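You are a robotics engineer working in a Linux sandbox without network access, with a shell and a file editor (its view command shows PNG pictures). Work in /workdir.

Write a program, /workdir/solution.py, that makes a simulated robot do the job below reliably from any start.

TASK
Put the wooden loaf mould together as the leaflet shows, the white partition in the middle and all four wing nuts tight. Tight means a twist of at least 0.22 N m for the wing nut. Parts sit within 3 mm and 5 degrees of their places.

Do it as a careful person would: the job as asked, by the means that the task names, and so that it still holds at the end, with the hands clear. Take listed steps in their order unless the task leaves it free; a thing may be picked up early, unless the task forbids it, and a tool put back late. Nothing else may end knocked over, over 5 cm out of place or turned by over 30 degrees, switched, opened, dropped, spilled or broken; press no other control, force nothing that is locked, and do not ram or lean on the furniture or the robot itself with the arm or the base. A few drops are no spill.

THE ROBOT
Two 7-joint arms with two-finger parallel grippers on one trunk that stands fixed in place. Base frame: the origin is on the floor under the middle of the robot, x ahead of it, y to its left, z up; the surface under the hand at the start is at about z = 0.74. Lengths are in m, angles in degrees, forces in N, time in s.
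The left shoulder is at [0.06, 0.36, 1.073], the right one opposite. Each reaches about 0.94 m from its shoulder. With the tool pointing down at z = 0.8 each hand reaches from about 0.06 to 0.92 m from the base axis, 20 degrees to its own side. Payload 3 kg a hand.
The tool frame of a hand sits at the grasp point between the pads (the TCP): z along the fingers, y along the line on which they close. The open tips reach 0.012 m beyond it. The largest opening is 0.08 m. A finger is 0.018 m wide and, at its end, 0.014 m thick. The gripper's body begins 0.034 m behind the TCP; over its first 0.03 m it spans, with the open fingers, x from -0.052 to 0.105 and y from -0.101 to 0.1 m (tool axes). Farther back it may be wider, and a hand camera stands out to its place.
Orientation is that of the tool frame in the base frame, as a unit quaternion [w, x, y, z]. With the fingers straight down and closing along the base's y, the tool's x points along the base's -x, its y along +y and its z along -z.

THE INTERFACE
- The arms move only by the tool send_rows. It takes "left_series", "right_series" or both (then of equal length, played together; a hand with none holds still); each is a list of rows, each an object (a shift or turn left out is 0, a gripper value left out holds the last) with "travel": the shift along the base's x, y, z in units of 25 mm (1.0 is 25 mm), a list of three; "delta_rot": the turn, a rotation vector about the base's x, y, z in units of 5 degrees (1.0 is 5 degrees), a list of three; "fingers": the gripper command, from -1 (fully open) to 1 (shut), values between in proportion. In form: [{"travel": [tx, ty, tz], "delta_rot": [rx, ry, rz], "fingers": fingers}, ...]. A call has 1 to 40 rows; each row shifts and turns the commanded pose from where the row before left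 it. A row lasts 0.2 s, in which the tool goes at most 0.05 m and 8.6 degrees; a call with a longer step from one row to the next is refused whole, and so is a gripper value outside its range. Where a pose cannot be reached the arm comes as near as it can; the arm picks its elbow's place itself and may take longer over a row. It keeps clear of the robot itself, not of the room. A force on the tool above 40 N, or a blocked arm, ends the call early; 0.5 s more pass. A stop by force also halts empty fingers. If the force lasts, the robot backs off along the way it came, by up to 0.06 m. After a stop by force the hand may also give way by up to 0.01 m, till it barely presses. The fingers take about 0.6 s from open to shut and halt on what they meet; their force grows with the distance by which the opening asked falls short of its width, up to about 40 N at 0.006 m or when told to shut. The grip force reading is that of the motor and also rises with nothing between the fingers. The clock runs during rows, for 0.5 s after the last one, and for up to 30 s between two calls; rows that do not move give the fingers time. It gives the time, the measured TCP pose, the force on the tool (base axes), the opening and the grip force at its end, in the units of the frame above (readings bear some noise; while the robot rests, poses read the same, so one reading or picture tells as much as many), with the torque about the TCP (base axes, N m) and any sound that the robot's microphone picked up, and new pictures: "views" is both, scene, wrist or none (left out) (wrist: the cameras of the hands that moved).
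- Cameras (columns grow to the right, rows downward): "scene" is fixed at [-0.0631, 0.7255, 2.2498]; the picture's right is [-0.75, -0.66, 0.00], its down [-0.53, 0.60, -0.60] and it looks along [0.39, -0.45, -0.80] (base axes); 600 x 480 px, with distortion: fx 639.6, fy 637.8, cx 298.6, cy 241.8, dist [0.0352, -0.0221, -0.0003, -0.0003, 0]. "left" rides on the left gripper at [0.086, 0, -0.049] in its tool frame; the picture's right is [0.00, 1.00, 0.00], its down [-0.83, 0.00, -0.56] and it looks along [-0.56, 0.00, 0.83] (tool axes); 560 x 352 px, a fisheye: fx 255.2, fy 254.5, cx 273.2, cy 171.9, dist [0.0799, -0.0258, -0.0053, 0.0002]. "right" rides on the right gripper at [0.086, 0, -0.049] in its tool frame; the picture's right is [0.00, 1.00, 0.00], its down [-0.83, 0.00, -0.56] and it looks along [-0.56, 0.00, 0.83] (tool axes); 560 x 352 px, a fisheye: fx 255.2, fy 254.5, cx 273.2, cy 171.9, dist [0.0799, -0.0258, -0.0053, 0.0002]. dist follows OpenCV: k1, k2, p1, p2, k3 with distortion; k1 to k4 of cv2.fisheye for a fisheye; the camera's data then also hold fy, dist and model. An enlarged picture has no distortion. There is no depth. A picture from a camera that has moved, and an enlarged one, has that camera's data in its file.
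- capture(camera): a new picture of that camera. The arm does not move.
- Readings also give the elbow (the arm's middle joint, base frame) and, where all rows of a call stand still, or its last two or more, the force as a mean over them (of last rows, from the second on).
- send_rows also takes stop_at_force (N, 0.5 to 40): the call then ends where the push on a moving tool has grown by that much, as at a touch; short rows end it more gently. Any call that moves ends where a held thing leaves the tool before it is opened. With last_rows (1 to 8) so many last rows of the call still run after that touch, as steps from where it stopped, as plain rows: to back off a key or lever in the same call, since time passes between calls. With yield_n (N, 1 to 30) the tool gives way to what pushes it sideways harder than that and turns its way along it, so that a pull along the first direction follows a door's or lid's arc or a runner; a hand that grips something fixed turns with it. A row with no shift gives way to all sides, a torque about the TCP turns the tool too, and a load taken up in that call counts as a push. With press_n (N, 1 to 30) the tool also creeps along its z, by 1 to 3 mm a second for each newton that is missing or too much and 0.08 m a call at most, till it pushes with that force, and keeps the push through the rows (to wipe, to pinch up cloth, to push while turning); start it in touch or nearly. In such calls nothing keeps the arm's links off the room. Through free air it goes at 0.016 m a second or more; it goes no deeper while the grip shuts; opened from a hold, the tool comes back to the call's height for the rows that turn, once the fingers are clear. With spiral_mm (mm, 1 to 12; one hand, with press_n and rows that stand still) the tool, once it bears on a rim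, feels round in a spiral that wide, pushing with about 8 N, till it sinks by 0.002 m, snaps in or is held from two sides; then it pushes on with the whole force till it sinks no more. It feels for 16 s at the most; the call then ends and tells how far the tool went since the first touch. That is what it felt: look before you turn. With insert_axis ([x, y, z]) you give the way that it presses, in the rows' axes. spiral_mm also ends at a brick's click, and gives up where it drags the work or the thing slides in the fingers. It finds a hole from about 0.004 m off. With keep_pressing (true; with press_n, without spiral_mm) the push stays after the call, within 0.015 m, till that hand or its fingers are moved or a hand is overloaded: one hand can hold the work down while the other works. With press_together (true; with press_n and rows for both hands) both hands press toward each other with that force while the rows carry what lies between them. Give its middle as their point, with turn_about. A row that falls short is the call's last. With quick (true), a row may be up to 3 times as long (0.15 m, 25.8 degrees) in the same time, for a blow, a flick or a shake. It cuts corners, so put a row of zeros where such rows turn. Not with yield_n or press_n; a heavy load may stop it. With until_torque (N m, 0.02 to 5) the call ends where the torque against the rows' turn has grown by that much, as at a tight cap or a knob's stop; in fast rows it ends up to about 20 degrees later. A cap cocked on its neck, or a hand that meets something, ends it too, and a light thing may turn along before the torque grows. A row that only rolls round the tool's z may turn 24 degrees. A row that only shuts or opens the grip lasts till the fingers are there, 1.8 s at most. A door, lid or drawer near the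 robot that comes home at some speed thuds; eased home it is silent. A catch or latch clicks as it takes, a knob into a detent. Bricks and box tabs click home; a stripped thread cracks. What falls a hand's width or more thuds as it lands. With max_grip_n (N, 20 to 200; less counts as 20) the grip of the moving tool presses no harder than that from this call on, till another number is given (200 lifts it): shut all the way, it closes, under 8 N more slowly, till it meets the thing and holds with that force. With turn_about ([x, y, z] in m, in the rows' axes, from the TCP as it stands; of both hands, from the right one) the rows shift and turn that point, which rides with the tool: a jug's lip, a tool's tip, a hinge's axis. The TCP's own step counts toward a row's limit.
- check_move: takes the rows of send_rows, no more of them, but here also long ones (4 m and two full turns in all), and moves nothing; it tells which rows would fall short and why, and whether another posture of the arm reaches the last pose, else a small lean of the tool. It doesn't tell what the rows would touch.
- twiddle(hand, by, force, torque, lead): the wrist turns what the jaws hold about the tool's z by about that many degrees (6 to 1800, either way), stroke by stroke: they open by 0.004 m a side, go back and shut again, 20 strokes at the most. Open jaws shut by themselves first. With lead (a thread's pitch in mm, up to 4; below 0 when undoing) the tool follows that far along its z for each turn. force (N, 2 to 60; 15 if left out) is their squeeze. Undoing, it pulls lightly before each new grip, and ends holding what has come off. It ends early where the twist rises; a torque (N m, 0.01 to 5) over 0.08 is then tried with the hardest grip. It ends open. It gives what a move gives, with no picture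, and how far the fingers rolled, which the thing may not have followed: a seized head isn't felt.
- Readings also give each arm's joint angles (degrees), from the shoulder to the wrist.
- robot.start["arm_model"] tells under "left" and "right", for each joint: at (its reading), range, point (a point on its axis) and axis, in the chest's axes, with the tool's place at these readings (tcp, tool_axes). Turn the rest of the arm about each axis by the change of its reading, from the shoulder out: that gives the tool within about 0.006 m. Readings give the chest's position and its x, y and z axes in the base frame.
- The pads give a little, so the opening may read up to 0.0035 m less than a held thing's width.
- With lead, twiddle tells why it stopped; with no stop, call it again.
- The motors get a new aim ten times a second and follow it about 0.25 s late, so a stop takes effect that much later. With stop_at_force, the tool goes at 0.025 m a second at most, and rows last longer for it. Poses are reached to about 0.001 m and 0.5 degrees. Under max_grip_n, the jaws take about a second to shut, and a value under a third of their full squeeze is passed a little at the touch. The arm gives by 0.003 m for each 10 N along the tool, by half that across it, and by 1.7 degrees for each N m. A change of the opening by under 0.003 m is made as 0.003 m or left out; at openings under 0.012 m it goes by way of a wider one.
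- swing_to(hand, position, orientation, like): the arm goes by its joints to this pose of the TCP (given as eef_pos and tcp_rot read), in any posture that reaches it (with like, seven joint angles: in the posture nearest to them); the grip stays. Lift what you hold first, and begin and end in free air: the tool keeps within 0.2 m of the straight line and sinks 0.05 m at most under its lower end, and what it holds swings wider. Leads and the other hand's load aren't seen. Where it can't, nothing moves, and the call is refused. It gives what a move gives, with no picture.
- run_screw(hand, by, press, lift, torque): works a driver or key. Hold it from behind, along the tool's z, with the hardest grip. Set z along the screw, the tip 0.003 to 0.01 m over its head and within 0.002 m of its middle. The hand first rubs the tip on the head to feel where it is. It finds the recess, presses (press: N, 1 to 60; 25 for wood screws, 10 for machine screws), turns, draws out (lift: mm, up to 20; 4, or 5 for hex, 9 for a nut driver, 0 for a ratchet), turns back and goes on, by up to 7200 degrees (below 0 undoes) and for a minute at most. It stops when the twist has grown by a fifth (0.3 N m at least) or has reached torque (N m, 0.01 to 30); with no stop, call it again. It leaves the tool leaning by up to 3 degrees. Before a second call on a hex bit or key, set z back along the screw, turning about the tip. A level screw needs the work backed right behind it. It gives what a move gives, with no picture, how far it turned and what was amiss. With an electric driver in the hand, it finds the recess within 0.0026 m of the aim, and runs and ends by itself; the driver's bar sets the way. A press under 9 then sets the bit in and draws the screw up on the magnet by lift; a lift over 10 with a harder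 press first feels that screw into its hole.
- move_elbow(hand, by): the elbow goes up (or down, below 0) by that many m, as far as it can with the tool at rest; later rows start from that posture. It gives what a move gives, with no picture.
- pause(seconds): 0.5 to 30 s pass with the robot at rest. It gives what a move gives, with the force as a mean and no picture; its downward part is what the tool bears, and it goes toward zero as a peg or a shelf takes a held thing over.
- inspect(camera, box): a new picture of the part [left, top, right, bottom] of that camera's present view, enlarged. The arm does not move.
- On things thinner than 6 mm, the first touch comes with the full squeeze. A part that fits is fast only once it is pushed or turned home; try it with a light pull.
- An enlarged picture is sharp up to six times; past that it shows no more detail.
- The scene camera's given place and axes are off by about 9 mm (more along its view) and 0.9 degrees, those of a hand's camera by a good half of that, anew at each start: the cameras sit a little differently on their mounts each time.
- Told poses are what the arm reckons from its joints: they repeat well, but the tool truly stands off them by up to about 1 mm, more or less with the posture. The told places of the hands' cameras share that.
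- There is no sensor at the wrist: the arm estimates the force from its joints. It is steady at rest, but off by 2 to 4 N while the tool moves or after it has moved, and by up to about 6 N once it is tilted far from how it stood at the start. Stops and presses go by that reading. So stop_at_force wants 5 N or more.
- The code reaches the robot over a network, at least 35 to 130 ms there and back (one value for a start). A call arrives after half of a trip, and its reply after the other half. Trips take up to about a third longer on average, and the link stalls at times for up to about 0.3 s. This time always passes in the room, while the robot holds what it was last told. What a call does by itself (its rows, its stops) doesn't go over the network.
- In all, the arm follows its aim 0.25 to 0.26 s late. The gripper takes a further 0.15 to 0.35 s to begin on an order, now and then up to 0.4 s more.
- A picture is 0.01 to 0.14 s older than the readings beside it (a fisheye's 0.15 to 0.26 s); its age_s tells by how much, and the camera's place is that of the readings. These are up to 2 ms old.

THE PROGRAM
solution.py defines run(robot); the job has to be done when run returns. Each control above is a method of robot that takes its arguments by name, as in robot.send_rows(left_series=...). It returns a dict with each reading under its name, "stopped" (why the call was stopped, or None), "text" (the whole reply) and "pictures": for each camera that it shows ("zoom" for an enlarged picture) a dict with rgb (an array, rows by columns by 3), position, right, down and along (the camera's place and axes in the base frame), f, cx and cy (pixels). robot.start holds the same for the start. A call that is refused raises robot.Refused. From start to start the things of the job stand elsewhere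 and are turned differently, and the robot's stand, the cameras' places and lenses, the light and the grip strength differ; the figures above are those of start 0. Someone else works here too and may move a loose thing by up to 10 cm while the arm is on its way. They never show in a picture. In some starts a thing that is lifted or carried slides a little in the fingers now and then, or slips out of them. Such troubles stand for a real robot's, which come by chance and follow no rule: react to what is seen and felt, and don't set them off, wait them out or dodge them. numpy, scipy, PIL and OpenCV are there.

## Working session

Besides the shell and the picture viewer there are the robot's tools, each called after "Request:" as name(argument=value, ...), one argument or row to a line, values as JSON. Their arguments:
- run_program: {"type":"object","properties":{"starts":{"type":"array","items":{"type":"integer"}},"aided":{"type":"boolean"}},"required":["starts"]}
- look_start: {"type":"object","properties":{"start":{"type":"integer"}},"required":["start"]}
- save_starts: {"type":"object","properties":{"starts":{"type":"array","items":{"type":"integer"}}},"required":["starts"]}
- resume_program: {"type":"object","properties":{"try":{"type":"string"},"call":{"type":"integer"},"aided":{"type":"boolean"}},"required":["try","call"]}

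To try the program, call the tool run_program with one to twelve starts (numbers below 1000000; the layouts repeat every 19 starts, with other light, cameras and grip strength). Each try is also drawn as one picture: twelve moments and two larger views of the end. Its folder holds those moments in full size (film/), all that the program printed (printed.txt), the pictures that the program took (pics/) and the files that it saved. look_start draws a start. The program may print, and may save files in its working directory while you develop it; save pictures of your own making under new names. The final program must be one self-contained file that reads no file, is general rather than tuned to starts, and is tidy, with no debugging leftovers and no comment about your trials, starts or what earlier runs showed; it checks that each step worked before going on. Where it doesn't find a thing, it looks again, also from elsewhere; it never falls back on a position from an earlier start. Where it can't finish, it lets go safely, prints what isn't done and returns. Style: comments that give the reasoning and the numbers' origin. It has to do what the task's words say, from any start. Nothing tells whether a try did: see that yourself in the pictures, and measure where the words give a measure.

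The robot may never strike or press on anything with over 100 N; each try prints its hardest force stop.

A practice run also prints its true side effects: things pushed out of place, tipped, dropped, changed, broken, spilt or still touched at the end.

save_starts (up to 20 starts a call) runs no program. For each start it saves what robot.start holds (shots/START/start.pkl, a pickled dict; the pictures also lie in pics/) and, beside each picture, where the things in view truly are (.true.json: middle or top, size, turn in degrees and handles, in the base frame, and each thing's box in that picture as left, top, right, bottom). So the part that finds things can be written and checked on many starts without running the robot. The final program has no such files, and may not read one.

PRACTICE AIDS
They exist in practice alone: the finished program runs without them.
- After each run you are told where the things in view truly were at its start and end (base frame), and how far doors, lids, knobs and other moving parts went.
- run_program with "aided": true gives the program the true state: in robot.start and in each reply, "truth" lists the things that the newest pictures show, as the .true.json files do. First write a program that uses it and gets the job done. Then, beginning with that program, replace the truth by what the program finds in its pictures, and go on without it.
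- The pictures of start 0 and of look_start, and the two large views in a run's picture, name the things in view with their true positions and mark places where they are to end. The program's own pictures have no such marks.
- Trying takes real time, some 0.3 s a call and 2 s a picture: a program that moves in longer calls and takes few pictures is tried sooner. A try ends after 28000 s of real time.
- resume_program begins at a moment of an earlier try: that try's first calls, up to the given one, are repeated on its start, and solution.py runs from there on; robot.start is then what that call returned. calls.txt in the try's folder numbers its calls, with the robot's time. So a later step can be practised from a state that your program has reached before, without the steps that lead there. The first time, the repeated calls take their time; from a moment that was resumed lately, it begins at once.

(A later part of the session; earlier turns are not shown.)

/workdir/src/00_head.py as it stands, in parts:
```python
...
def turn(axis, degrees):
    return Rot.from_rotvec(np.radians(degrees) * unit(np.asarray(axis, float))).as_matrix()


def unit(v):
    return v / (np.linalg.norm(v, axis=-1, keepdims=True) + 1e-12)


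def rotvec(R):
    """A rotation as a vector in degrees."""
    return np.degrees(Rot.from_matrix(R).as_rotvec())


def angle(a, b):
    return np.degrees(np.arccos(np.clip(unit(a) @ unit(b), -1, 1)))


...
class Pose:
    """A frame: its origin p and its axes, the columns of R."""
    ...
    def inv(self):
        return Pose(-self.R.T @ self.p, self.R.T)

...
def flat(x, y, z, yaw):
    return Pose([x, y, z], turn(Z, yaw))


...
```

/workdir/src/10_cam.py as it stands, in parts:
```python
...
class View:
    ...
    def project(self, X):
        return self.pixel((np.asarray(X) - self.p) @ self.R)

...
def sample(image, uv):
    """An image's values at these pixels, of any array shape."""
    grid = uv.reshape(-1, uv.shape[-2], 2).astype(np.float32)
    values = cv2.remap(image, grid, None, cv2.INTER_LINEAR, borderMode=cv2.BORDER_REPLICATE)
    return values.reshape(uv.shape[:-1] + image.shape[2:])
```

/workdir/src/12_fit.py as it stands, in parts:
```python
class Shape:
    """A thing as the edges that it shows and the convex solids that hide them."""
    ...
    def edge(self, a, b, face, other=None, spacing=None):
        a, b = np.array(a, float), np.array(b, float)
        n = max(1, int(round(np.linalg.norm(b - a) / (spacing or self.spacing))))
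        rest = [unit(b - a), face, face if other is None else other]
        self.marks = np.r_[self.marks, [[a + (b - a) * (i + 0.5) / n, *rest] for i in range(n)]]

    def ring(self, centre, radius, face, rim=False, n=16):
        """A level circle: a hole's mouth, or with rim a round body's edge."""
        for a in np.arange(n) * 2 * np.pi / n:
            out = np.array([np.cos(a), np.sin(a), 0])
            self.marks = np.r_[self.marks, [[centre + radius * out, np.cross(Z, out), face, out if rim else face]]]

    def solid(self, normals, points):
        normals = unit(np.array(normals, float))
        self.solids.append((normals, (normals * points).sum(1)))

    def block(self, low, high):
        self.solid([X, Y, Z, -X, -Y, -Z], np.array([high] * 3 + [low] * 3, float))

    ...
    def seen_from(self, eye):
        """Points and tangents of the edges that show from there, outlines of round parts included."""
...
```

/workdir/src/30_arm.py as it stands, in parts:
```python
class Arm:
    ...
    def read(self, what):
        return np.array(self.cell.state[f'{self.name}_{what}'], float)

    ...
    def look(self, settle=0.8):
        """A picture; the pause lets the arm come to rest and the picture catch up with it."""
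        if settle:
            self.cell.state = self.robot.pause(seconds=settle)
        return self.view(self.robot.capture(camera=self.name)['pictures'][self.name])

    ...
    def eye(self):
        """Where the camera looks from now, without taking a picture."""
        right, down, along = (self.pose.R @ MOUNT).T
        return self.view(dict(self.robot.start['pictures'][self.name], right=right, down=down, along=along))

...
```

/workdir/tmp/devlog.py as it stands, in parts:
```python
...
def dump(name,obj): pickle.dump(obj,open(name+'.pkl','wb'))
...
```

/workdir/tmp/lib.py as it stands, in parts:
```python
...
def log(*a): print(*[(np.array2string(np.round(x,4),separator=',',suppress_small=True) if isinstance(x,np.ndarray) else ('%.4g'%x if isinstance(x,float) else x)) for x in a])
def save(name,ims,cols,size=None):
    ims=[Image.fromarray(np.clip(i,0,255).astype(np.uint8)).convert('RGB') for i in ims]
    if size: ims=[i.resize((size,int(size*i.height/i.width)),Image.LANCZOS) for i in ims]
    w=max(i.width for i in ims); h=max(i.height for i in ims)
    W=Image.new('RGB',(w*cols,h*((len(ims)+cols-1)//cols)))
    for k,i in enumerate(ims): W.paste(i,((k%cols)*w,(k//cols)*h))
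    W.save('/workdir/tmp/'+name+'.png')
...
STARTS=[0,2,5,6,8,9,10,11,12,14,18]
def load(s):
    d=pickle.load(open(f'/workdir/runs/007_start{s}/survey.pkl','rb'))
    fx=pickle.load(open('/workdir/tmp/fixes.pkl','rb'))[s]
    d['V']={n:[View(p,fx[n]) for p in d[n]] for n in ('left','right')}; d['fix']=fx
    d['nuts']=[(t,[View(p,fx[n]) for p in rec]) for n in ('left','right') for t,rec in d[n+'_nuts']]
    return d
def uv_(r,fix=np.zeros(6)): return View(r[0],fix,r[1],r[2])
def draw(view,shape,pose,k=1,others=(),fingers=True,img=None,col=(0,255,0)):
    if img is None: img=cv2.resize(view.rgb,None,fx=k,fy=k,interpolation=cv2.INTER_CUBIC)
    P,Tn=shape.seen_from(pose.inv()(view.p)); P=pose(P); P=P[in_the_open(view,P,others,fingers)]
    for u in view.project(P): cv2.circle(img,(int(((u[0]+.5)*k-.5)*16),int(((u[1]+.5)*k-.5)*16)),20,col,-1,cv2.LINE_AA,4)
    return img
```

View /workdir/runs/009_start8/film.png

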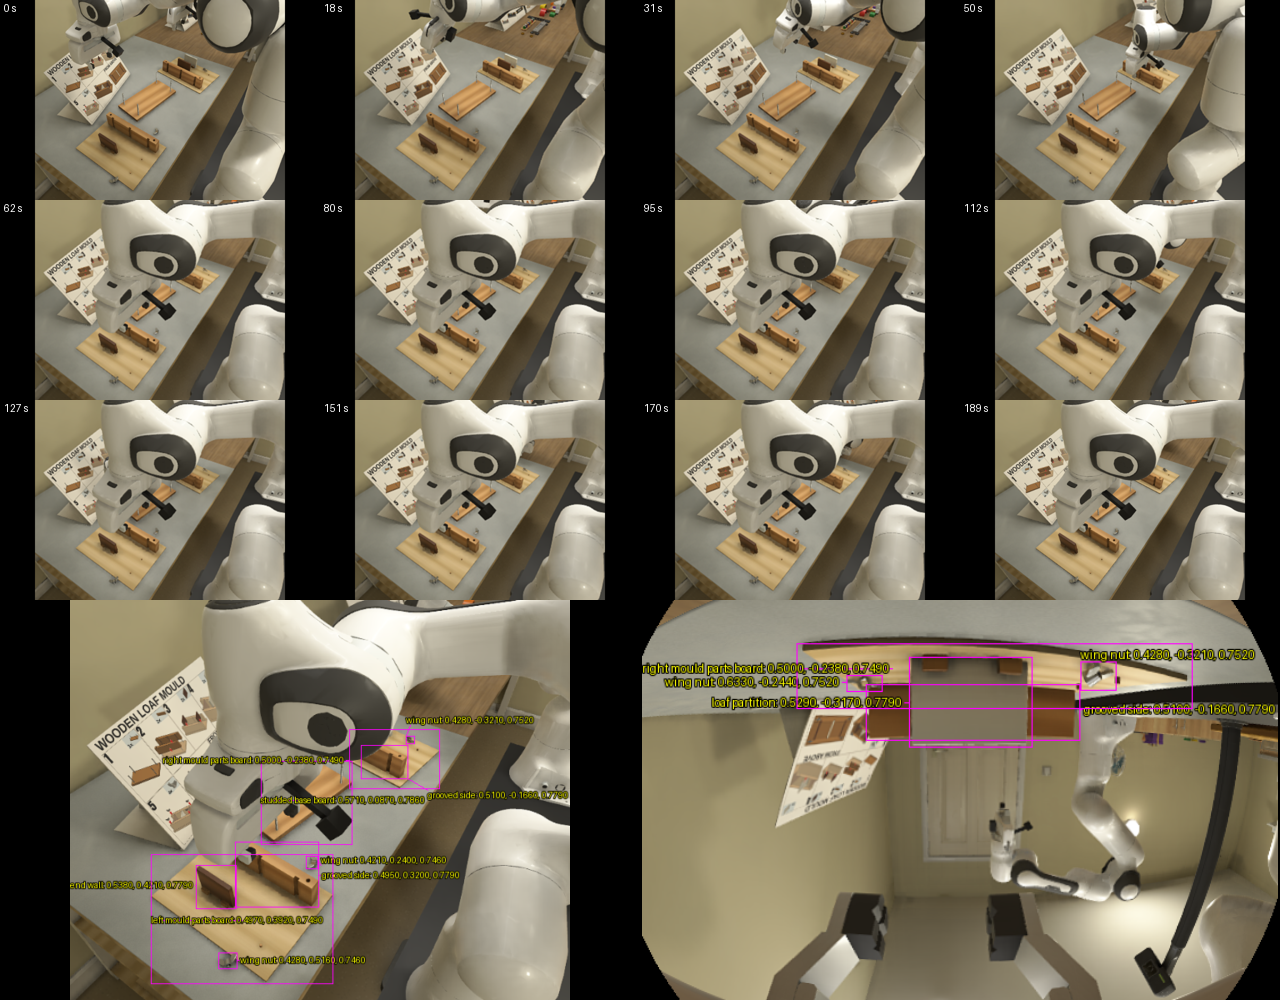

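```bash
cd /workdir; cat > src/13_parts.py <<'EOF'


# The parts, as measured in enlarged pictures (m). Each frame lies in the middle of the part's foot.
TABLE, BOARD, BASE_TOP, STUD_TOP = 0.74, 0.746, 0.754, 0.832
HEIGHT, SIDE_HALF, WALL_HALF = 0.066, np.array([0.135, 0.012]), np.array([0.045, 0.005])
STUD_X, STUD_Y, GROOVE_X = 0.1183, 0.052, 0.0965
STUDS = np.array([[x * STUD_X, y * STUD_Y, STUD_TOP - TABLE] for y in (-1, 1) for x in (-1, 1)])


def base_shape(board=True, foot=BASE_TOP):
    """The base's board and its studs, from the height foot on."""
    shape = Shape(0.008)
    if board:
        shape.box([-0.145, -0.07, 0], [0.145, 0.07, BASE_TOP - TABLE], [{'-z', s} for s in ('-x', '+x', '-y', '+y')])
    for x, y, z in STUDS:
        length = STUD_TOP - foot - 0.002
        shape.cones.append((np.array([x, y, foot - TABLE + 0.001]), 0.003, length, 0.003, 4 + int(length / 0.012)))
        shape.ring([x, y, z], 0.0021, Z, n=8)
    return shape


def side_shape():
    """A side; its grooves are in its +y face."""
    shape = Shape(0.008)
    (x, y), top, half, floor = SIDE_HALF, HEIGHT, 0.0055, SIDE_HALF[1] - 0.006
    shape.edge([-x, -y, top], [x, -y, top], Z, -Y)
    shape.block([-x, -y, 0], [x, floor, top])
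    ends = [-x] + [g + s * half for g in (-GROOVE_X, 0, GROOVE_X) for s in (-1, 1)] + [x]
    for a, b in zip(ends[::2], ends[1::2]):
        shape.edge([a, y, top], [b, y, top], Z, Y)
        shape.block([a, 0, 0], [b, y, top])
    for a, b in zip(ends[1::2], ends[2::2]):
        shape.edge([a, floor, top], [b, floor, top], Z, Y, 0.004)
        for at, face in ((a, X), (b, -X)):
            shape.edge([at, floor, top], [at, y, top], Z, face, 0.003)
            shape.edge([at, y, 0.014], [at, y, top], Y, face, 0.016)
    for s in (-1, 1):
        shape.edge([s * x, -y, top], [s * x, y, top], Z, s * X, 0.004)
        shape.ring([s * STUD_X, 0, top], 0.005, Z, n=12)
        for t in (-1, 1):
            shape.edge([s * x, t * y, 0], [s * x, t * y, top], s * X, t * Y)
    return shape


def wall_shape():
    """An end wall or the partition, with its length along x."""
    shape = Shape(0.005)
    shape.box([*-WALL_HALF, 0], [*WALL_HALF, HEIGHT], [{'-z', s} for s in ('-x', '+x', '-y', '+y')])
    return shape


BASE, SIDE, WALL = base_shape(), side_shape(), wall_shape()
EOF
cat > tmp/t7.py <<'EOF'
exec(open('/workdir/tmp/lib.py').read())
import json
for s in (8,15,18):
    g=pickle.load(open(f'/workdir/runs/009_start{s}/geo.pkl','rb'))
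    tr=json.load(open(f'/workdir/shots/{s}/pics/000_scene.true.json'))
    tr=tr if isinstance(tr,list) else tr['things']
    for arm in ('left','right'):
        V=[uv_(r,g[arm]['fix']) for r in g[arm]['survey']]
        for t in tr:
            n=t['name']; c=t['centre']
            if n.startswith('studded'): sh,p=BASE,flat(c[0],c[1],TABLE,t['yaw'])
            elif n.startswith('grooved'): sh,p=SIDE,flat(c[0],c[1],BOARD,t['yaw'])
            elif n.startswith('end') or n.startswith('loaf'): sh,p=WALL,flat(c[0],c[1],BOARD,t['yaw']+90)
            else: continue
            t0=time.time()
            q,sup,k=fit(sh,p,V,(0.004,0.002,0.0015),np.array([.01,.01,.01,1,1,5]))
            log(s,arm,n,(q.p-p.p)*1000,rotvec(q.R@p.R.T),sup,k,time.time()-t0)
            if n.startswith('studded') and arm=='right':
                C=[uv_(r,g[arm]['fix']) for r in g[arm]['close'][3:]]
                save(f'stud{s}',[draw(v,sh,q) for v in C],2)
EOF
python3 tmp/t7.py
```

```text
8 left studded base board [-0.1913, 0.1382, 1.6018] [-0.0139, 0.0663,-0.2678] 0.6495 1800 0.09058
8 left grooved side [-0.632 , 0.5048,-0.4645] [ 0.3289,-0.2041, 0.306 ] 0.6456 1088 0.04707
8 left end wall [-0.8919, 0.7465,-1.066 ] [0.6045,0.1406,0.5136] 0.7509 481 0.02772
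8 left grooved side [ 0.1   ,-0.7093,-0.4127] [-0.6042, 0.1885,-0.0748] 0.757 1070 0.04354
8 left end wall [ 0.0761,-1.9813,-2.7552] [-0.1217,-0.0863, 0.2134] 0.7382 448 0.02535
8 left loaf partition [ 0.4543,-0.6915,-1.0931] [-0.1277, 0.3399,-0.7252] 0.7321 342 0.02351
8 left loaf mould leaflet [ 2.2581, 0.0427,-2.3647] [ 0.0972,-0.0719, 0.1803] 0.1836 486 0.02779
8 right studded base board [-0.1328, 0.998 , 0.7891] [ 0.0282,-0.176 ,-0.1365] 0.6903 1747 0.07193
8 right grooved side [-0.0916, 1.8822,-1.3523] [0.3897,0.0543,0.4983] 0.7072 569 0.03308
8 right end wall [-0.0304, 3.5817,-2.9894] [ 0.1356,-0.0883, 0.21  ] 0.7968 262 0.02356
8 right grooved side [ 0.4879,-0.2267,-0.7006] [-0.0796, 0.0288,-0.0575] 0.7073 1187 0.04705
8 right end wall [ 0.1066, 0.3772,-0.9814] [ 0.2218, 0.1911,-0.2063] 0.766 495 0.02895
8 right loaf partition [ 0.8015,-0.4507,-1.0236] [-0.1672,-0.027 ,-0.123 ] 0.7657 507 0.02604
8 right loaf mould leaflet [ 1.6574, 2.615 ,-3.1258] [0.247 ,0.3124,0.5008] 0.2346 551 0.02966
15 left studded base board [-0.3298,-0.4907, 1.0676] [-0.1284, 0.0384,-0.3163] 0.6628 1786 0.07434
15 left grooved side [-0.0748, 0.6777,-1.0997] [ 0.7905, 0.2255,-0.1425] 0.6615 1145 0.04712
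15 left end wall [-0.0032, 0.5242,-1.5889] [0.6415,0.4379,0.2873] 0.6883 484 0.02673
15 left grooved side [ 0.5477,-0.5449,-0.5332] [-0.5581,-0.2086, 0.3975] 0.7185 1127 0.04275
15 left end wall [ 1.1283,-1.1401,-1.2325] [-0.4755,-0.2908, 0.4384] 0.6856 548 0.02525
15 left loaf partition [ 0.9874,-1.1968,-0.363 ] [-0.6848,-0.1762, 0.0627] 0.6664 365 0.02557
15 left loaf mould leaflet [0.5429,0.1207,1.5219] [ 0.1384,-0.0862,-1.0581] 0.1794 565 0.02806
15 right studded base board [-0.4972, 0.4704,-0.8395] [ 0.0497,-0.1078,-0.1933] 0.6177 1596 0.0615
15 right grooved side [ 0.5426, 2.6793,-3.3835] [ 0.9068,-0.1111,-0.4093] 0.6441 588 0.03695
15 right end wall [ 1.1956, 8.5704,-4.0996] [-0.1723,-0.1813,-0.6163] 0.5232 249 0.02001
15 right grooved side [-0.219 , 0.3487,-1.5796] [0.8034,0.3016,0.2175] 0.5671 1215 0.04398
15 right end wall [-0.2916,-1.2513,-1.5262] [-0.5794, 0.2028,-0.3078] 0.6191 567 0.02729
15 right loaf partition [-0.1663,-0.5231,-1.1445] [ 0.2732, 0.0055,-0.2218] 0.7001 482 0.02578
15 right loaf mould leaflet [ 0.6794,-0.0035, 0.0466] [0.0326,0.1293,0.5934] 0.1588 571 0.03038
18 left studded base board [ 0.5678,-0.7433, 0.7981] [-0.1237, 0.0395, 0.0494] 0.6325 1807 0.07965
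18 left grooved side [ 0.4916, 0.3491,-1.3069] [0.4148,0.2271,0.2491] 0.6957 1063 0.04635
18 left end wall [ 0.3617, 0.3086,-1.9138] [ 0.023 , 0.1546,-0.0937] 0.7361 442 0.02892
18 left grooved side [-0.2227,-0.7319,-0.8389] [-0.6352,-0.2696,-0.3915] 0.7459 1026 0.04824
18 left end wall [ 0.002 ,-2.3559,-2.5838] [-0.3928,-0.0294,-0.451 ] 0.7209 499 0.02999
18 left loaf partition [ 0.3416,-0.9592,-0.5119] [-0.6389, 0.0524,-0.4732] 0.6439 359 0.02691
18 left loaf mould leaflet [ 0.8627,-0.0536, 1.471 ] [-0.3161, 0.1436, 0.5648] 0.1688 580 0.03085
18 right studded base board [ 0.5716, 0.4087,-0.1211] [-0.0242,-0.1092, 0.1596] 0.618 1834 0.08266
18 right grooved side [ 0.8136, 3.1802,-2.9999] [ 1.2659,-0.1088,-0.2422] 0.6907 699 0.03544
18 right end wall [ 0.8498, 8.0485,-3.2634] [-0.1736,-0.2765,-0.7638] 0.4791 242 0.02047
18 right grooved side [-0.5519, 0.5211,-1.1092] [ 0.466 , 0.1398,-0.4609] 0.5825 1195 0.04273
18 right end wall [ 0.0802,-1.4095,-1.2946] [-1.0951,-0.0276,-0.3208] 0.6379 569 0.02816
18 right loaf partition [ 0.2235, 0.0269,-1.0153] [ 0.0076, 0.0603,-0.5923] 0.7074 486 0.02496
18 right loaf mould leaflet [0.4582,0.7995,1.4724] [-0.0716,-0.0142, 1.1352] 0.1716 597 0.02808
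```

View /workdir/tmp/stud8.png

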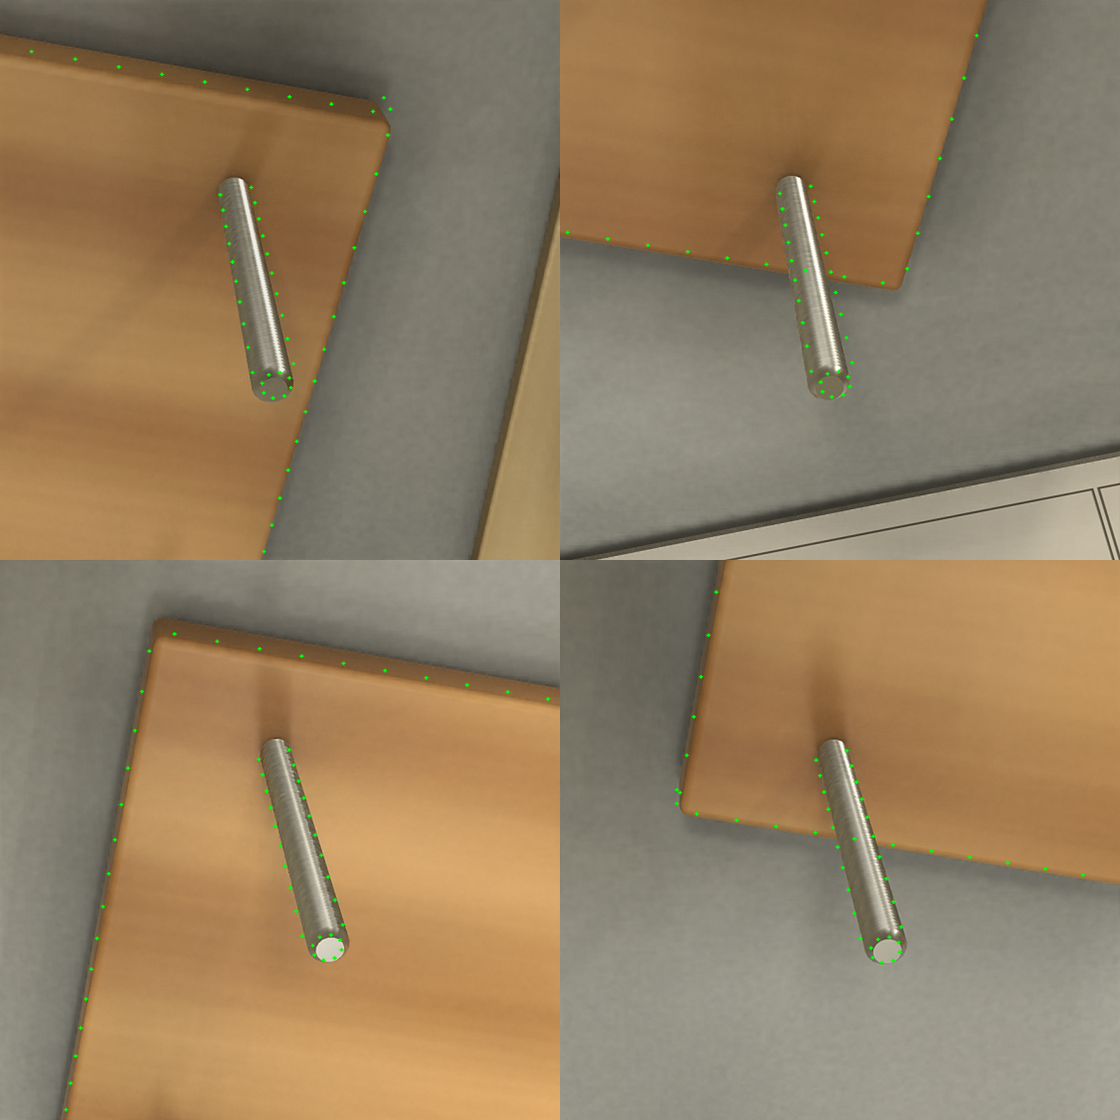

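```bash
cd /workdir; cat > tmp/t8.py <<'EOF'
exec(open('/workdir/tmp/lib.py').read())
ims=[]
for s in (0,2,5,18):
    d=load(s)
    for t,V in d['nuts']:
        log(s,t['centre'],t['yaw'],t['tilt'],[ (v.p-np.array(t['centre'])).round(3).tolist() for v in V], V[0].f[0])
        ims+= [v.rgb for v in V]
save('a',ims[:24],6,260)
EOF
python3 tmp/t8.py
```

```text
0 [0.751, 0.263, 0.752] 167 98 [[-0.047, 0.035, 0.166], [0.005, -0.051, 0.166]] 1397
0 [0.664, 0.386, 0.749] -172 141 [[-0.047, 0.035, 0.166], [0.004, -0.052, 0.166]] 1384
0 [0.495, -0.311, 0.752] -62 116 [[-0.054, -0.04, 0.171], [-0.001, 0.052, 0.172]] 1382
0 [0.741, -0.371, 0.752] -90 116 [[-0.054, -0.039, 0.17], [-0.001, 0.053, 0.171]] 1385
2 [0.433, 0.304, 0.752] 175 98 [[-0.043, 0.037, 0.158], [0.005, -0.049, 0.157]] 1377
2 [0.609, 0.354, 0.752] -83 98 [[-0.043, 0.037, 0.158], [0.005, -0.049, 0.158]] 1400
2 [0.646, -0.226, 0.752] -68 98 [[-0.052, -0.044, 0.171], [-0.004, 0.049, 0.172]] 1382
2 [0.529, -0.422, 0.751] 17 134 [[-0.053, -0.043, 0.172], [-0.003, 0.049, 0.172]] 1404
5 [0.541, 0.396, 0.752] 176 98 [[-0.05, 0.039, 0.179], [0.002, -0.048, 0.179]] 1395
5 [0.736, 0.473, 0.746] -98 95 [[-0.051, 0.039, 0.179], [0.001, -0.048, 0.179]] 1400
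5 [0.507, -0.138, 0.747] -78 127 [[-0.045, -0.044, 0.167], [-0.001, 0.043, 0.166]] 1385
5 [0.617, -0.254, 0.752] 151 116 [[-0.046, -0.044, 0.166], [-0.0, 0.044, 0.167]] 1387
18 [0.372, 0.299, 0.751] 22 134 [[-0.045, 0.047, 0.162], [-0.001, -0.042, 0.161]] 1397
18 [0.377, 0.499, 0.752] 145 98 [[-0.046, 0.047, 0.162], [-0.002, -0.042, 0.161]] 1394
18 [0.361, -0.205, 0.756] 10 0 [[-0.048, -0.037, 0.173], [0.003, 0.05, 0.172]] 1400
18 [0.367, -0.259, 0.752] 18 98 [[-0.049, -0.037, 0.172], [0.002, 0.05, 0.172]] 1387
```

View /workdir/tmp/a.png

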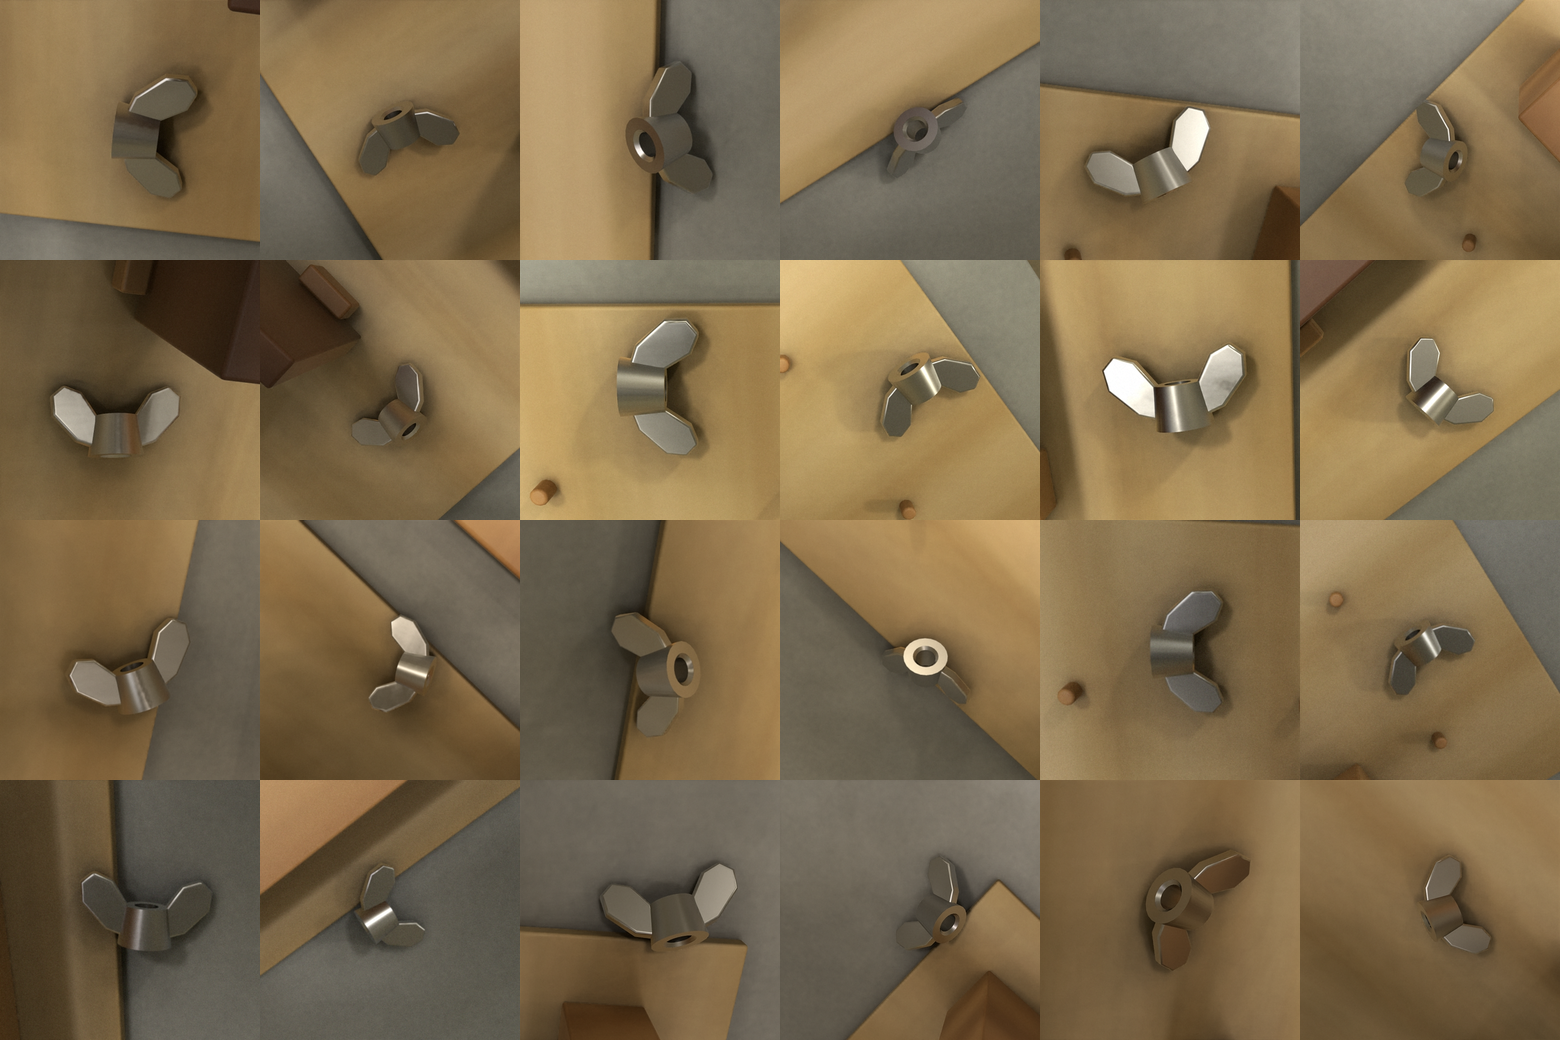

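```bash
cd /workdir; python3 - <<'EOF'
s=open('src/13_parts.py').read()
s=s.replace("shape.box([-0.145, -0.07, 0], [0.145, 0.07, BASE_TOP - TABLE], [{'-z', s} for s in ('-x', '+x', '-y', '+y')])","shape.box([-0.145, -0.07, 0], [0.145, 0.07, BASE_TOP - TABLE])")
s=s.replace("BASE, SIDE, WALL = base_shape(), side_shape(), wall_shape()",'''WING = np.array([[7, 2.8], [11, 4.2], [17.6, 11], [17.9, 16.5], [14.4, 19.5], [9.6, 17.5], [5.6, 11.6]]) / 1000
BOSS = (0.0075, 0.0117, 0.0059)  # radius at the foot, height, radius at the top
NUT_MIDDLE = 0.010 * Z


def nut_shape(wing=WING, boss=BOSS, half=0.0017):
    """A wing nut: z from its seat to its wings, x along them. The wings' outline is radius, height."""
    shape = Shape(0.0016)
    r0, height, r1 = boss
    shape.ring(0 * Z, r0, -Z, rim=True, n=24)
    shape.ring(0 * Z, 0.004, -Z, n=12)
    shape.ring(height * Z, r1, Z, rim=True, n=20)
    shape.ring(height * Z, 0.0033, Z, n=8)
    shape.cones.append((0 * Z, r0, height, r1, 7))
    round_ = [turn(Z, a) for a in range(0, 360, 30)]
    shape.solid([Z, -Z] + [R @ [height, 0, r0 - r1] for R in round_],
                [height * Z, 0 * Z] + [R @ [0.97 * r0, 0, 0] for R in round_])
    for s in (-1, 1):
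        corners = np.array([[s * r, 0, z] for r, z in wing])
        rims = unit(np.cross(np.diff(corners, axis=0), -s * Y))
        for a, b, rim in zip(corners, corners[1:], rims):
            for face in (Y, -Y):
                shape.edge(a + half * face, b + half * face, face, rim)
        shape.solid([*rims, Y, -Y, -s * X], [*corners[:-1], half * Y, -half * Y, s * 0.005 * X])
    return shape


BASE, SIDE, WALL, NUT = base_shape(), side_shape(), wall_shape(), nut_shape()''')
open('src/13_parts.py','w').write(s)
EOF
cat > src/16_nutfind.py <<'EOF'


def edge_layers(view, plane, half, cell, fine=3):
    """Edges of the picture laid onto a plane (x, y within half of its origin), in 12 layers by direction.

    Each cell tells the strongest such edge within about one cell of it, from 0 to 1.
    """
    xs, ys = ((np.arange((2 * n + 1) * fine) - (2 * n + 1) * fine // 2) * cell / fine for n in half)
    points = plane(np.stack([*np.meshgrid(xs, ys), np.zeros((len(ys), len(xs)))], -1))
    coarse = cell / fine * view.f[0] / np.linalg.norm(plane.p - view.p)  # px of the picture a step
    tones = cv2.GaussianBlur(sample(view.tones(0.6 * coarse)[0], view.project(points)), (0, 0), 0.7)
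    gx, gy = (cv2.Sobel(tones, cv2.CV_32F, *d, scale=max(1, 0.7 / coarse) / 8) for d in ((1, 0), (0, 1)))
    c, s = (gx * gx - gy * gy).sum(2), (2 * gx * gy).sum(2)
    power = np.hypot(c, s) + 1e-9
    strength = power / (power + 0.035 ** 2)
    layers = []
    for a in np.arange(12) * np.pi / 6:
        layer = strength * np.maximum((c * np.float32(np.cos(a)) + s * np.float32(np.sin(a))) / power, 0) ** 4
        layer = cv2.blur(cv2.dilate(layer, np.ones((fine, fine))), (fine, fine))
        layers.append(layer[fine // 2::fine, fine // 2::fine])
    return np.array(layers)


def layer_of(tangents):
    """The layer that holds edges with these tangents (x, y)."""
    return np.round(np.arctan2(tangents[..., 0], -tangents[..., 1]) * 12 / np.pi).astype(int) % 12


def facing(point, eye):
    """A frame at the point with its z toward the eye."""
    z = unit(eye - point)
    x = unit(np.cross(Y if abs(z[1]) < 0.9 else X, z))
    return Pose(point, np.array([x, np.cross(z, x), z]).T)


class NutLooks:
    """How a nut looks from all sides, to find its pose without a guess at how it lies."""
    def __init__(self):
        k = np.arange(400) + 0.5  # evenly over the sphere, 10 degrees apart
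        z, a = 1 - k / 200, k * np.pi * (1 + 5 ** 0.5)
        self.sides = np.stack([np.sqrt(1 - z * z) * np.cos(a), np.sqrt(1 - z * z) * np.sin(a), z], 1)
        looks = [np.array(NUT.seen_from(NUT_MIDDLE + 0.2 * side)) for side in self.sides]
        looks = np.array([look[:, np.linspace(0, look.shape[1] - 1, 56).astype(int)] for look in looks])
        self.points, self.tangents = looks[:, 0] - NUT_MIDDLE, looks[:, 1]
        # A half turn about its axis changes nothing, so half of the sides may face up.
        self.turns = np.array([turn(Z, yaw) @ facing(0 * Z, side).R.T for side in self.sides if side[1] > 0
                               for yaw in range(0, 360, 12)])

    def search(self, views, guess, reach=0.008, heights=(0.746, 0.757)):
        """The best poses of a nut whose middle is within reach of the guess, each with its score."""
        n, m = int(reach / 0.001) + 4, 23
        grid = np.mgrid[-reach:reach + 1e-6:0.001, -reach:reach + 1e-6:0.001, heights[0]:heights[1] + 1e-6:0.0025]
        places = grid.reshape(3, -1).T + [guess[0], guess[1], 0]
        total = np.zeros((len(self.turns), len(places)), np.float32)
        for view in views:
            plane = facing(places.mean(0), view.p)
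            layers = edge_layers(view, plane, (n + m, n + m), 0.001)
            layers = (255 * np.clip(layers - 0.5 * layers.mean(0), 0, 1)).astype(np.uint8)  # clutter counts less
            windows = np.lib.stride_tricks.sliding_window_view(layers, (2 * n + 1, 2 * n + 1), (1, 2)).copy()
            R = plane.R.T @ self.turns
            side = (R[:, 2] @ self.sides.T).argmax(1)
            at = np.round(self.points[side] @ R.transpose(0, 2, 1) / 0.001).astype(int) + m
            layer = layer_of(self.tangents[side] @ R.transpose(0, 2, 1))
            scores = np.zeros((len(R), 2 * n + 1, 2 * n + 1), np.uint16)
            for i in range(at.shape[1]):
                scores += windows[layer[:, i], at[:, i, 1], at[:, i, 0]]
            shift = np.clip(np.round(plane.inv()(places) / 0.001).astype(int) + n, 0, 2 * n)
            total += scores[:, shift[:, 1], shift[:, 0]]
        best, where = total.max(1) / (255 * 56 * len(views)), total.argmax(1)
        found = []
        for i in np.argsort(-best)[:150]:
            R = self.turns[i]
            if all(angle(R[:, 2], p.R[:, 2]) > 18 or abs(R[:, 0] @ p.R[:, 0]) < 0.95 for p, _ in found):
                found.append((Pose(places[where[i]] - R @ NUT_MIDDLE, R), best[i]))
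        return found[:6]
EOF
cat > tmp/t8.py <<'EOF'
exec(open('/workdir/tmp/lib.py').read())
t0=time.time(); L=NutLooks(); log(time.time()-t0,len(L.turns),len(NUT.marks))
ims=[]; res={}
rng=np.random.default_rng(0)
for s in STARTS:
    d=load(s)
    for j,(t,V) in enumerate(d['nuts']):
        c=np.array(t['centre']); t0=time.time()
        F=L.search(V,c+rng.uniform(-0.005,0.005,3)); t1=time.time()
        R=[fit(NUT,p,V,(0.002,0.0012,0.0008,0.0006),np.array([.004,.004,.004,15,15,15])) for p,_ in F]
        k=int(np.argmax([r[1] for r in R])); p=R[k][0]
        log(s,j,'tilt',t['tilt'],'%.1f'%angle(p.R[:,2],Z),'roll %.1f'%(90-angle(p.R[:,0],Z)),((p(NUT_MIDDLE)-c)*1000).round(1),k,np.array([f[1] for f in F]).round(2),np.array([r[1] for r in R]).round(2),'%.1f %.1f'%(t1-t0,time.time()-t1))
        ims+= [draw(v,NUT,p) for v in V]; res[s,j]=(p.p,p.R)
pickle.dump(res,open('tmp/nutposes.pkl','wb'))
save('a',[i[110:450,110:450] for i in ims[:20]],5)
EOF
python3 tmp/t8.py
```

```text
0.407 5970 152
0 0 tilt 98 96.4 roll 11.4 [-0.6, 0.2,-1.6] 0 [0.5 ,0.43,0.43,0.42,0.39,0.38] [0.4 ,0.33,0.31,0.33,0.27,0.31] 0.3 0.1
0 1 tilt 141 142.0 roll -0.1 [-1. , 0.3,-2.2] 0 [0.43,0.4 ,0.37,0.34,0.34,0.33] [0.45,0.4 ,0.27,0.25,0.31,0.23] 0.3 0.1
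0 2 tilt 116 114.5 roll -13.4 [ 0.4,-0.1,-1. ] 1 [0.54,0.53,0.45,0.44,0.39,0.38] [0.39,0.41,0.37,0.35,0.3 ,0.29] 0.2 0.1
0 3 tilt 116 111.6 roll 3.0 [0.3,0.2,0.5] 0 [0.55,0.5 ,0.46,0.46,0.43,0.42] [0.45,0.39,0.4 ,0.37,0.37,0.39] 0.2 0.1
2 0 tilt 98 99.3 roll 2.9 [ 0.8,-0.5,-1.4] 0 [0.56,0.53,0.48,0.46,0.45,0.42] [0.48,0.42,0.4 ,0.38,0.4 ,0.39] 0.2 0.1
2 1 tilt 98 88.4 roll 2.5 [ 0.3, 0.2,-3.4] 0 [0.51,0.49,0.46,0.43,0.42,0.42] [0.43,0.43,0.36,0.34,0.37,0.34] 0.2 0.1
2 2 tilt 98 93.5 roll 19.7 [1.4,1. ,1.1] 1 [0.54,0.49,0.47,0.45,0.45,0.44] [0.39,0.4 ,0.32,0.35,0.32,0.35] 0.2 0.1
2 3 tilt 134 133.9 roll 14.5 [1.6,0.4,0.2] 0 [0.48,0.42,0.41,0.38,0.37,0.37] [0.4 ,0.36,0.32,0.26,0.26,0.26] 0.2 0.1
5 0 tilt 98 96.4 roll -31.2 [-0.1, 1.7,-4. ] 4 [0.55,0.5 ,0.5 ,0.46,0.44,0.42] [0.41,0.4 ,0.38,0.38,0.42,0.4 ] 0.3 0.1
5 1 tilt 95 100.3 roll 18.5 [-1.1, 1.7,-0.4] 0 [0.53,0.46,0.43,0.38,0.38,0.38] [0.53,0.47,0.38,0.43,0.34,0.36] 0.2 0.1
5 2 tilt 127 130.8 roll 1.1 [ 0.1, 1.1,-0.7] 0 [0.5 ,0.46,0.43,0.4 ,0.4 ,0.36] [0.46,0.3 ,0.36,0.31,0.31,0.42] 0.2 0.1
5 3 tilt 116 117.6 roll -0.6 [ 0.2, 1.5,-1.4] 0 [0.53,0.48,0.45,0.41,0.4 ,0.39] [0.46,0.34,0.32,0.39,0.32,0.26] 0.2 0.1
6 0 tilt 131 125.7 roll 1.6 [-0.2, 2.8,-1.2] 0 [0.43,0.4 ,0.39,0.35,0.35,0.34] [0.36,0.28,0.27,0.3 ,0.29,0.31] 0.2 0.1
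6 1 tilt 107 109.1 roll 12.4 [ 0.6, 2.6,-0.5] 0 [0.55,0.51,0.46,0.45,0.44,0.42] [0.44,0.38,0.36,0.4 ,0.42,0.34] 0.2 0.1
6 2 tilt 98 98.2 roll 27.1 [1.5,1.6,0.9] 5 [0.5 ,0.43,0.43,0.42,0.41,0.39] [0.38,0.36,0.36,0.35,0.29,0.38] 0.3 0.1
6 3 tilt 124 127.6 roll 14.0 [ 2. , 1.4,-1.4] 0 [0.51,0.47,0.4 ,0.4 ,0.37,0.36] [0.39,0.28,0.25,0.32,0.25,0.3 ] 0.2 0.1
8 0 tilt 98 91.6 roll -3.7 [-0.3,-0. , 1. ] 0 [0.52,0.46,0.43,0.39,0.39,0.37] [0.4 ,0.39,0.34,0.33,0.3 ,0.31] 0.3 0.1
8 1 tilt 95 97.8 roll -15.8 [-0.9,-0.2, 0.7] 0 [0.53,0.41,0.38,0.35,0.33,0.32] [0.5 ,0.35,0.32,0.4 ,0.28,0.33] 0.2 0.1
8 2 tilt 98 103.3 roll 8.8 [ 0.5,-0.1,-0.7] 2 [0.48,0.47,0.39,0.38,0.37,0.35] [0.34,0.39,0.41,0.25,0.34,0.36] 0.2 0.1
8 3 tilt 116 117.1 roll -4.0 [ 0.8,-0. ,-0.5] 0 [0.55,0.52,0.44,0.42,0.41,0.41] [0.51,0.37,0.33,0.38,0.29,0.36] 0.2 0.1
9 0 tilt 125 124.9 roll 2.8 [-0.7, 2. ,-2.3] 0 [0.49,0.4 ,0.37,0.37,0.37,0.35] [0.43,0.35,0.35,0.28,0.32,0.26] 0.2 0.1
9 1 tilt 98 104.5 roll 14.1 [ 0.2, 2.6,-1.8] 0 [0.48,0.41,0.4 ,0.4 ,0.39,0.36] [0.46,0.37,0.27,0.31,0.29,0.3 ] 0.2 0.1
9 2 tilt 98 92.3 roll 15.7 [ 1.1, 1.4,-0.3] 0 [0.56,0.47,0.42,0.4 ,0.39,0.36] [0.37,0.34,0.33,0.37,0.31,0.24] 0.2 0.1
9 3 tilt 119 110.2 roll 11.5 [-0.4, 1.3, 2.8] 1 [0.52,0.47,0.46,0.44,0.41,0.39] [0.33,0.35,0.32,0.32,0.3 ,0.29] 0.2 0.1
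10 0 tilt 98 100.6 roll -0.8 [-0.5, 1.6,-0.3] 0 [0.59,0.49,0.48,0.48,0.45,0.45] [0.47,0.41,0.37,0.41,0.38,0.47] 0.2 0.1
10 1 tilt 98 93.3 roll 1.4 [-0.7, 1.5,-1. ] 0 [0.53,0.48,0.46,0.45,0.42,0.42] [0.45,0.36,0.34,0.33,0.29,0.36] 0.2 0.1
10 2 tilt 98 104.0 roll 10.9 [ 1.7,-0.1,-0.9] 0 [0.52,0.49,0.47,0.45,0.41,0.39] [0.45,0.37,0.35,0.37,0.35,0.28] 0.2 0.1
10 3 tilt 116 121.7 roll 1.3 [ 1. , 0.5,-1.8] 4 [0.51,0.4 ,0.4 ,0.39,0.37,0.36] [0.38,0.29,0.29,0.3 ,0.38,0.24] 0.2 0.1
11 0 tilt 98 101.2 roll -19.2 [-1.3, 0.8,-4.4] 2 [0.48,0.47,0.45,0.42,0.42,0.42] [0.33,0.4 ,0.46,0.31,0.28,0.4 ] 0.2 0.1
11 1 tilt 89 84.7 roll -9.2 [-1. ,-0.1, 0.4] 2 [0.5 ,0.46,0.45,0.43,0.42,0.39] [0.39,0.41,0.47,0.4 ,0.38,0.33] 0.2 0.1
11 2 tilt 98 94.1 roll 15.6 [ 2.3,-0.6,-0.7] 0 [0.5 ,0.41,0.4 ,0.38,0.37,0.37] [0.39,0.37,0.3 ,0.26,0.38,0.31] 0.2 0.1
11 3 tilt 116 117.6 roll 0.4 [ 2. ,-0.8,-2.4] 1 [0.45,0.4 ,0.39,0.38,0.36,0.34] [0.35,0.4 ,0.29,0.25,0.28,0.21] 0.2 0.1
12 0 tilt 98 103.0 roll 6.0 [ 0.3, 1.4,-0.1] 0 [0.47,0.46,0.45,0.44,0.42,0.39] [0.44,0.37,0.42,0.38,0.34,0.37] 0.2 0.1
12 1 tilt 134 133.5 roll -14.7 [ 1.2, 0.5,-0.2] 0 [0.46,0.43,0.4 ,0.38,0.36,0.36] [0.36,0.31,0.3 ,0.22,0.28,0.26] 0.2 0.1
12 2 tilt 144 142.6 roll 0.9 [ 1. , 0.4,-0.2] 0 [0.44,0.35,0.35,0.34,0.33,0.33] [0.39,0.24,0.27,0.27,0.26,0.24] 0.2 0.1
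12 3 tilt 98 97.1 roll 11.7 [ 1.2, 0.2,-0.9] 0 [0.45,0.43,0.41,0.41,0.39,0.38] [0.39,0.3 ,0.27,0.29,0.28,0.27] 0.2 0.1
14 0 tilt 98 86.8 roll 4.3 [2.2,1.1,0.9] 0 [0.5 ,0.44,0.42,0.41,0.4 ,0.4 ] [0.45,0.3 ,0.33,0.31,0.37,0.41] 0.2 0.1
14 1 tilt 118 114.8 roll 10.1 [0.6,1.7,0.9] 2 [0.46,0.46,0.41,0.39,0.37,0.36] [0.34,0.34,0.36,0.26,0.27,0.26] 0.2 0.1
14 2 tilt 123 121.6 roll -7.0 [ 1.2,-0.2, 0.5] 1 [0.5 ,0.49,0.42,0.41,0.38,0.36] [0.38,0.43,0.36,0.35,0.26,0.3 ] 0.3 0.1
14 3 tilt 95 82.6 roll 22.0 [ 1.1,-0.4, 1.4] 2 [0.51,0.45,0.43,0.42,0.4 ,0.37] [0.37,0.36,0.41,0.38,0.32,0.28] 0.2 0.1
18 0 tilt 134 140.2 roll 9.5 [-0.3, 1.8,-3.9] 1 [0.42,0.41,0.37,0.37,0.35,0.35] [0.35,0.35,0.35,0.28,0.3 ,0.28] 0.2 0.1
18 1 tilt 98 90.9 roll -6.9 [-0.1, 3.6, 0.7] 1 [0.53,0.47,0.45,0.45,0.44,0.4 ] [0.38,0.41,0.36,0.39,0.4 ,0.33] 0.3 0.1
18 2 tilt 0 1.3 roll -0.4 [1.3,1.3,1. ] 0 [0.48,0.42,0.41,0.39,0.38,0.37] [0.4 ,0.32,0.26,0.26,0.25,0.23] 0.2 0.1
18 3 tilt 98 80.2 roll 15.2 [ 0.2, 1. ,-1. ] 3 [0.55,0.5 ,0.47,0.42,0.41,0.39] [0.35,0.34,0.32,0.36,0.32,0.33] 0.3 0.1
```

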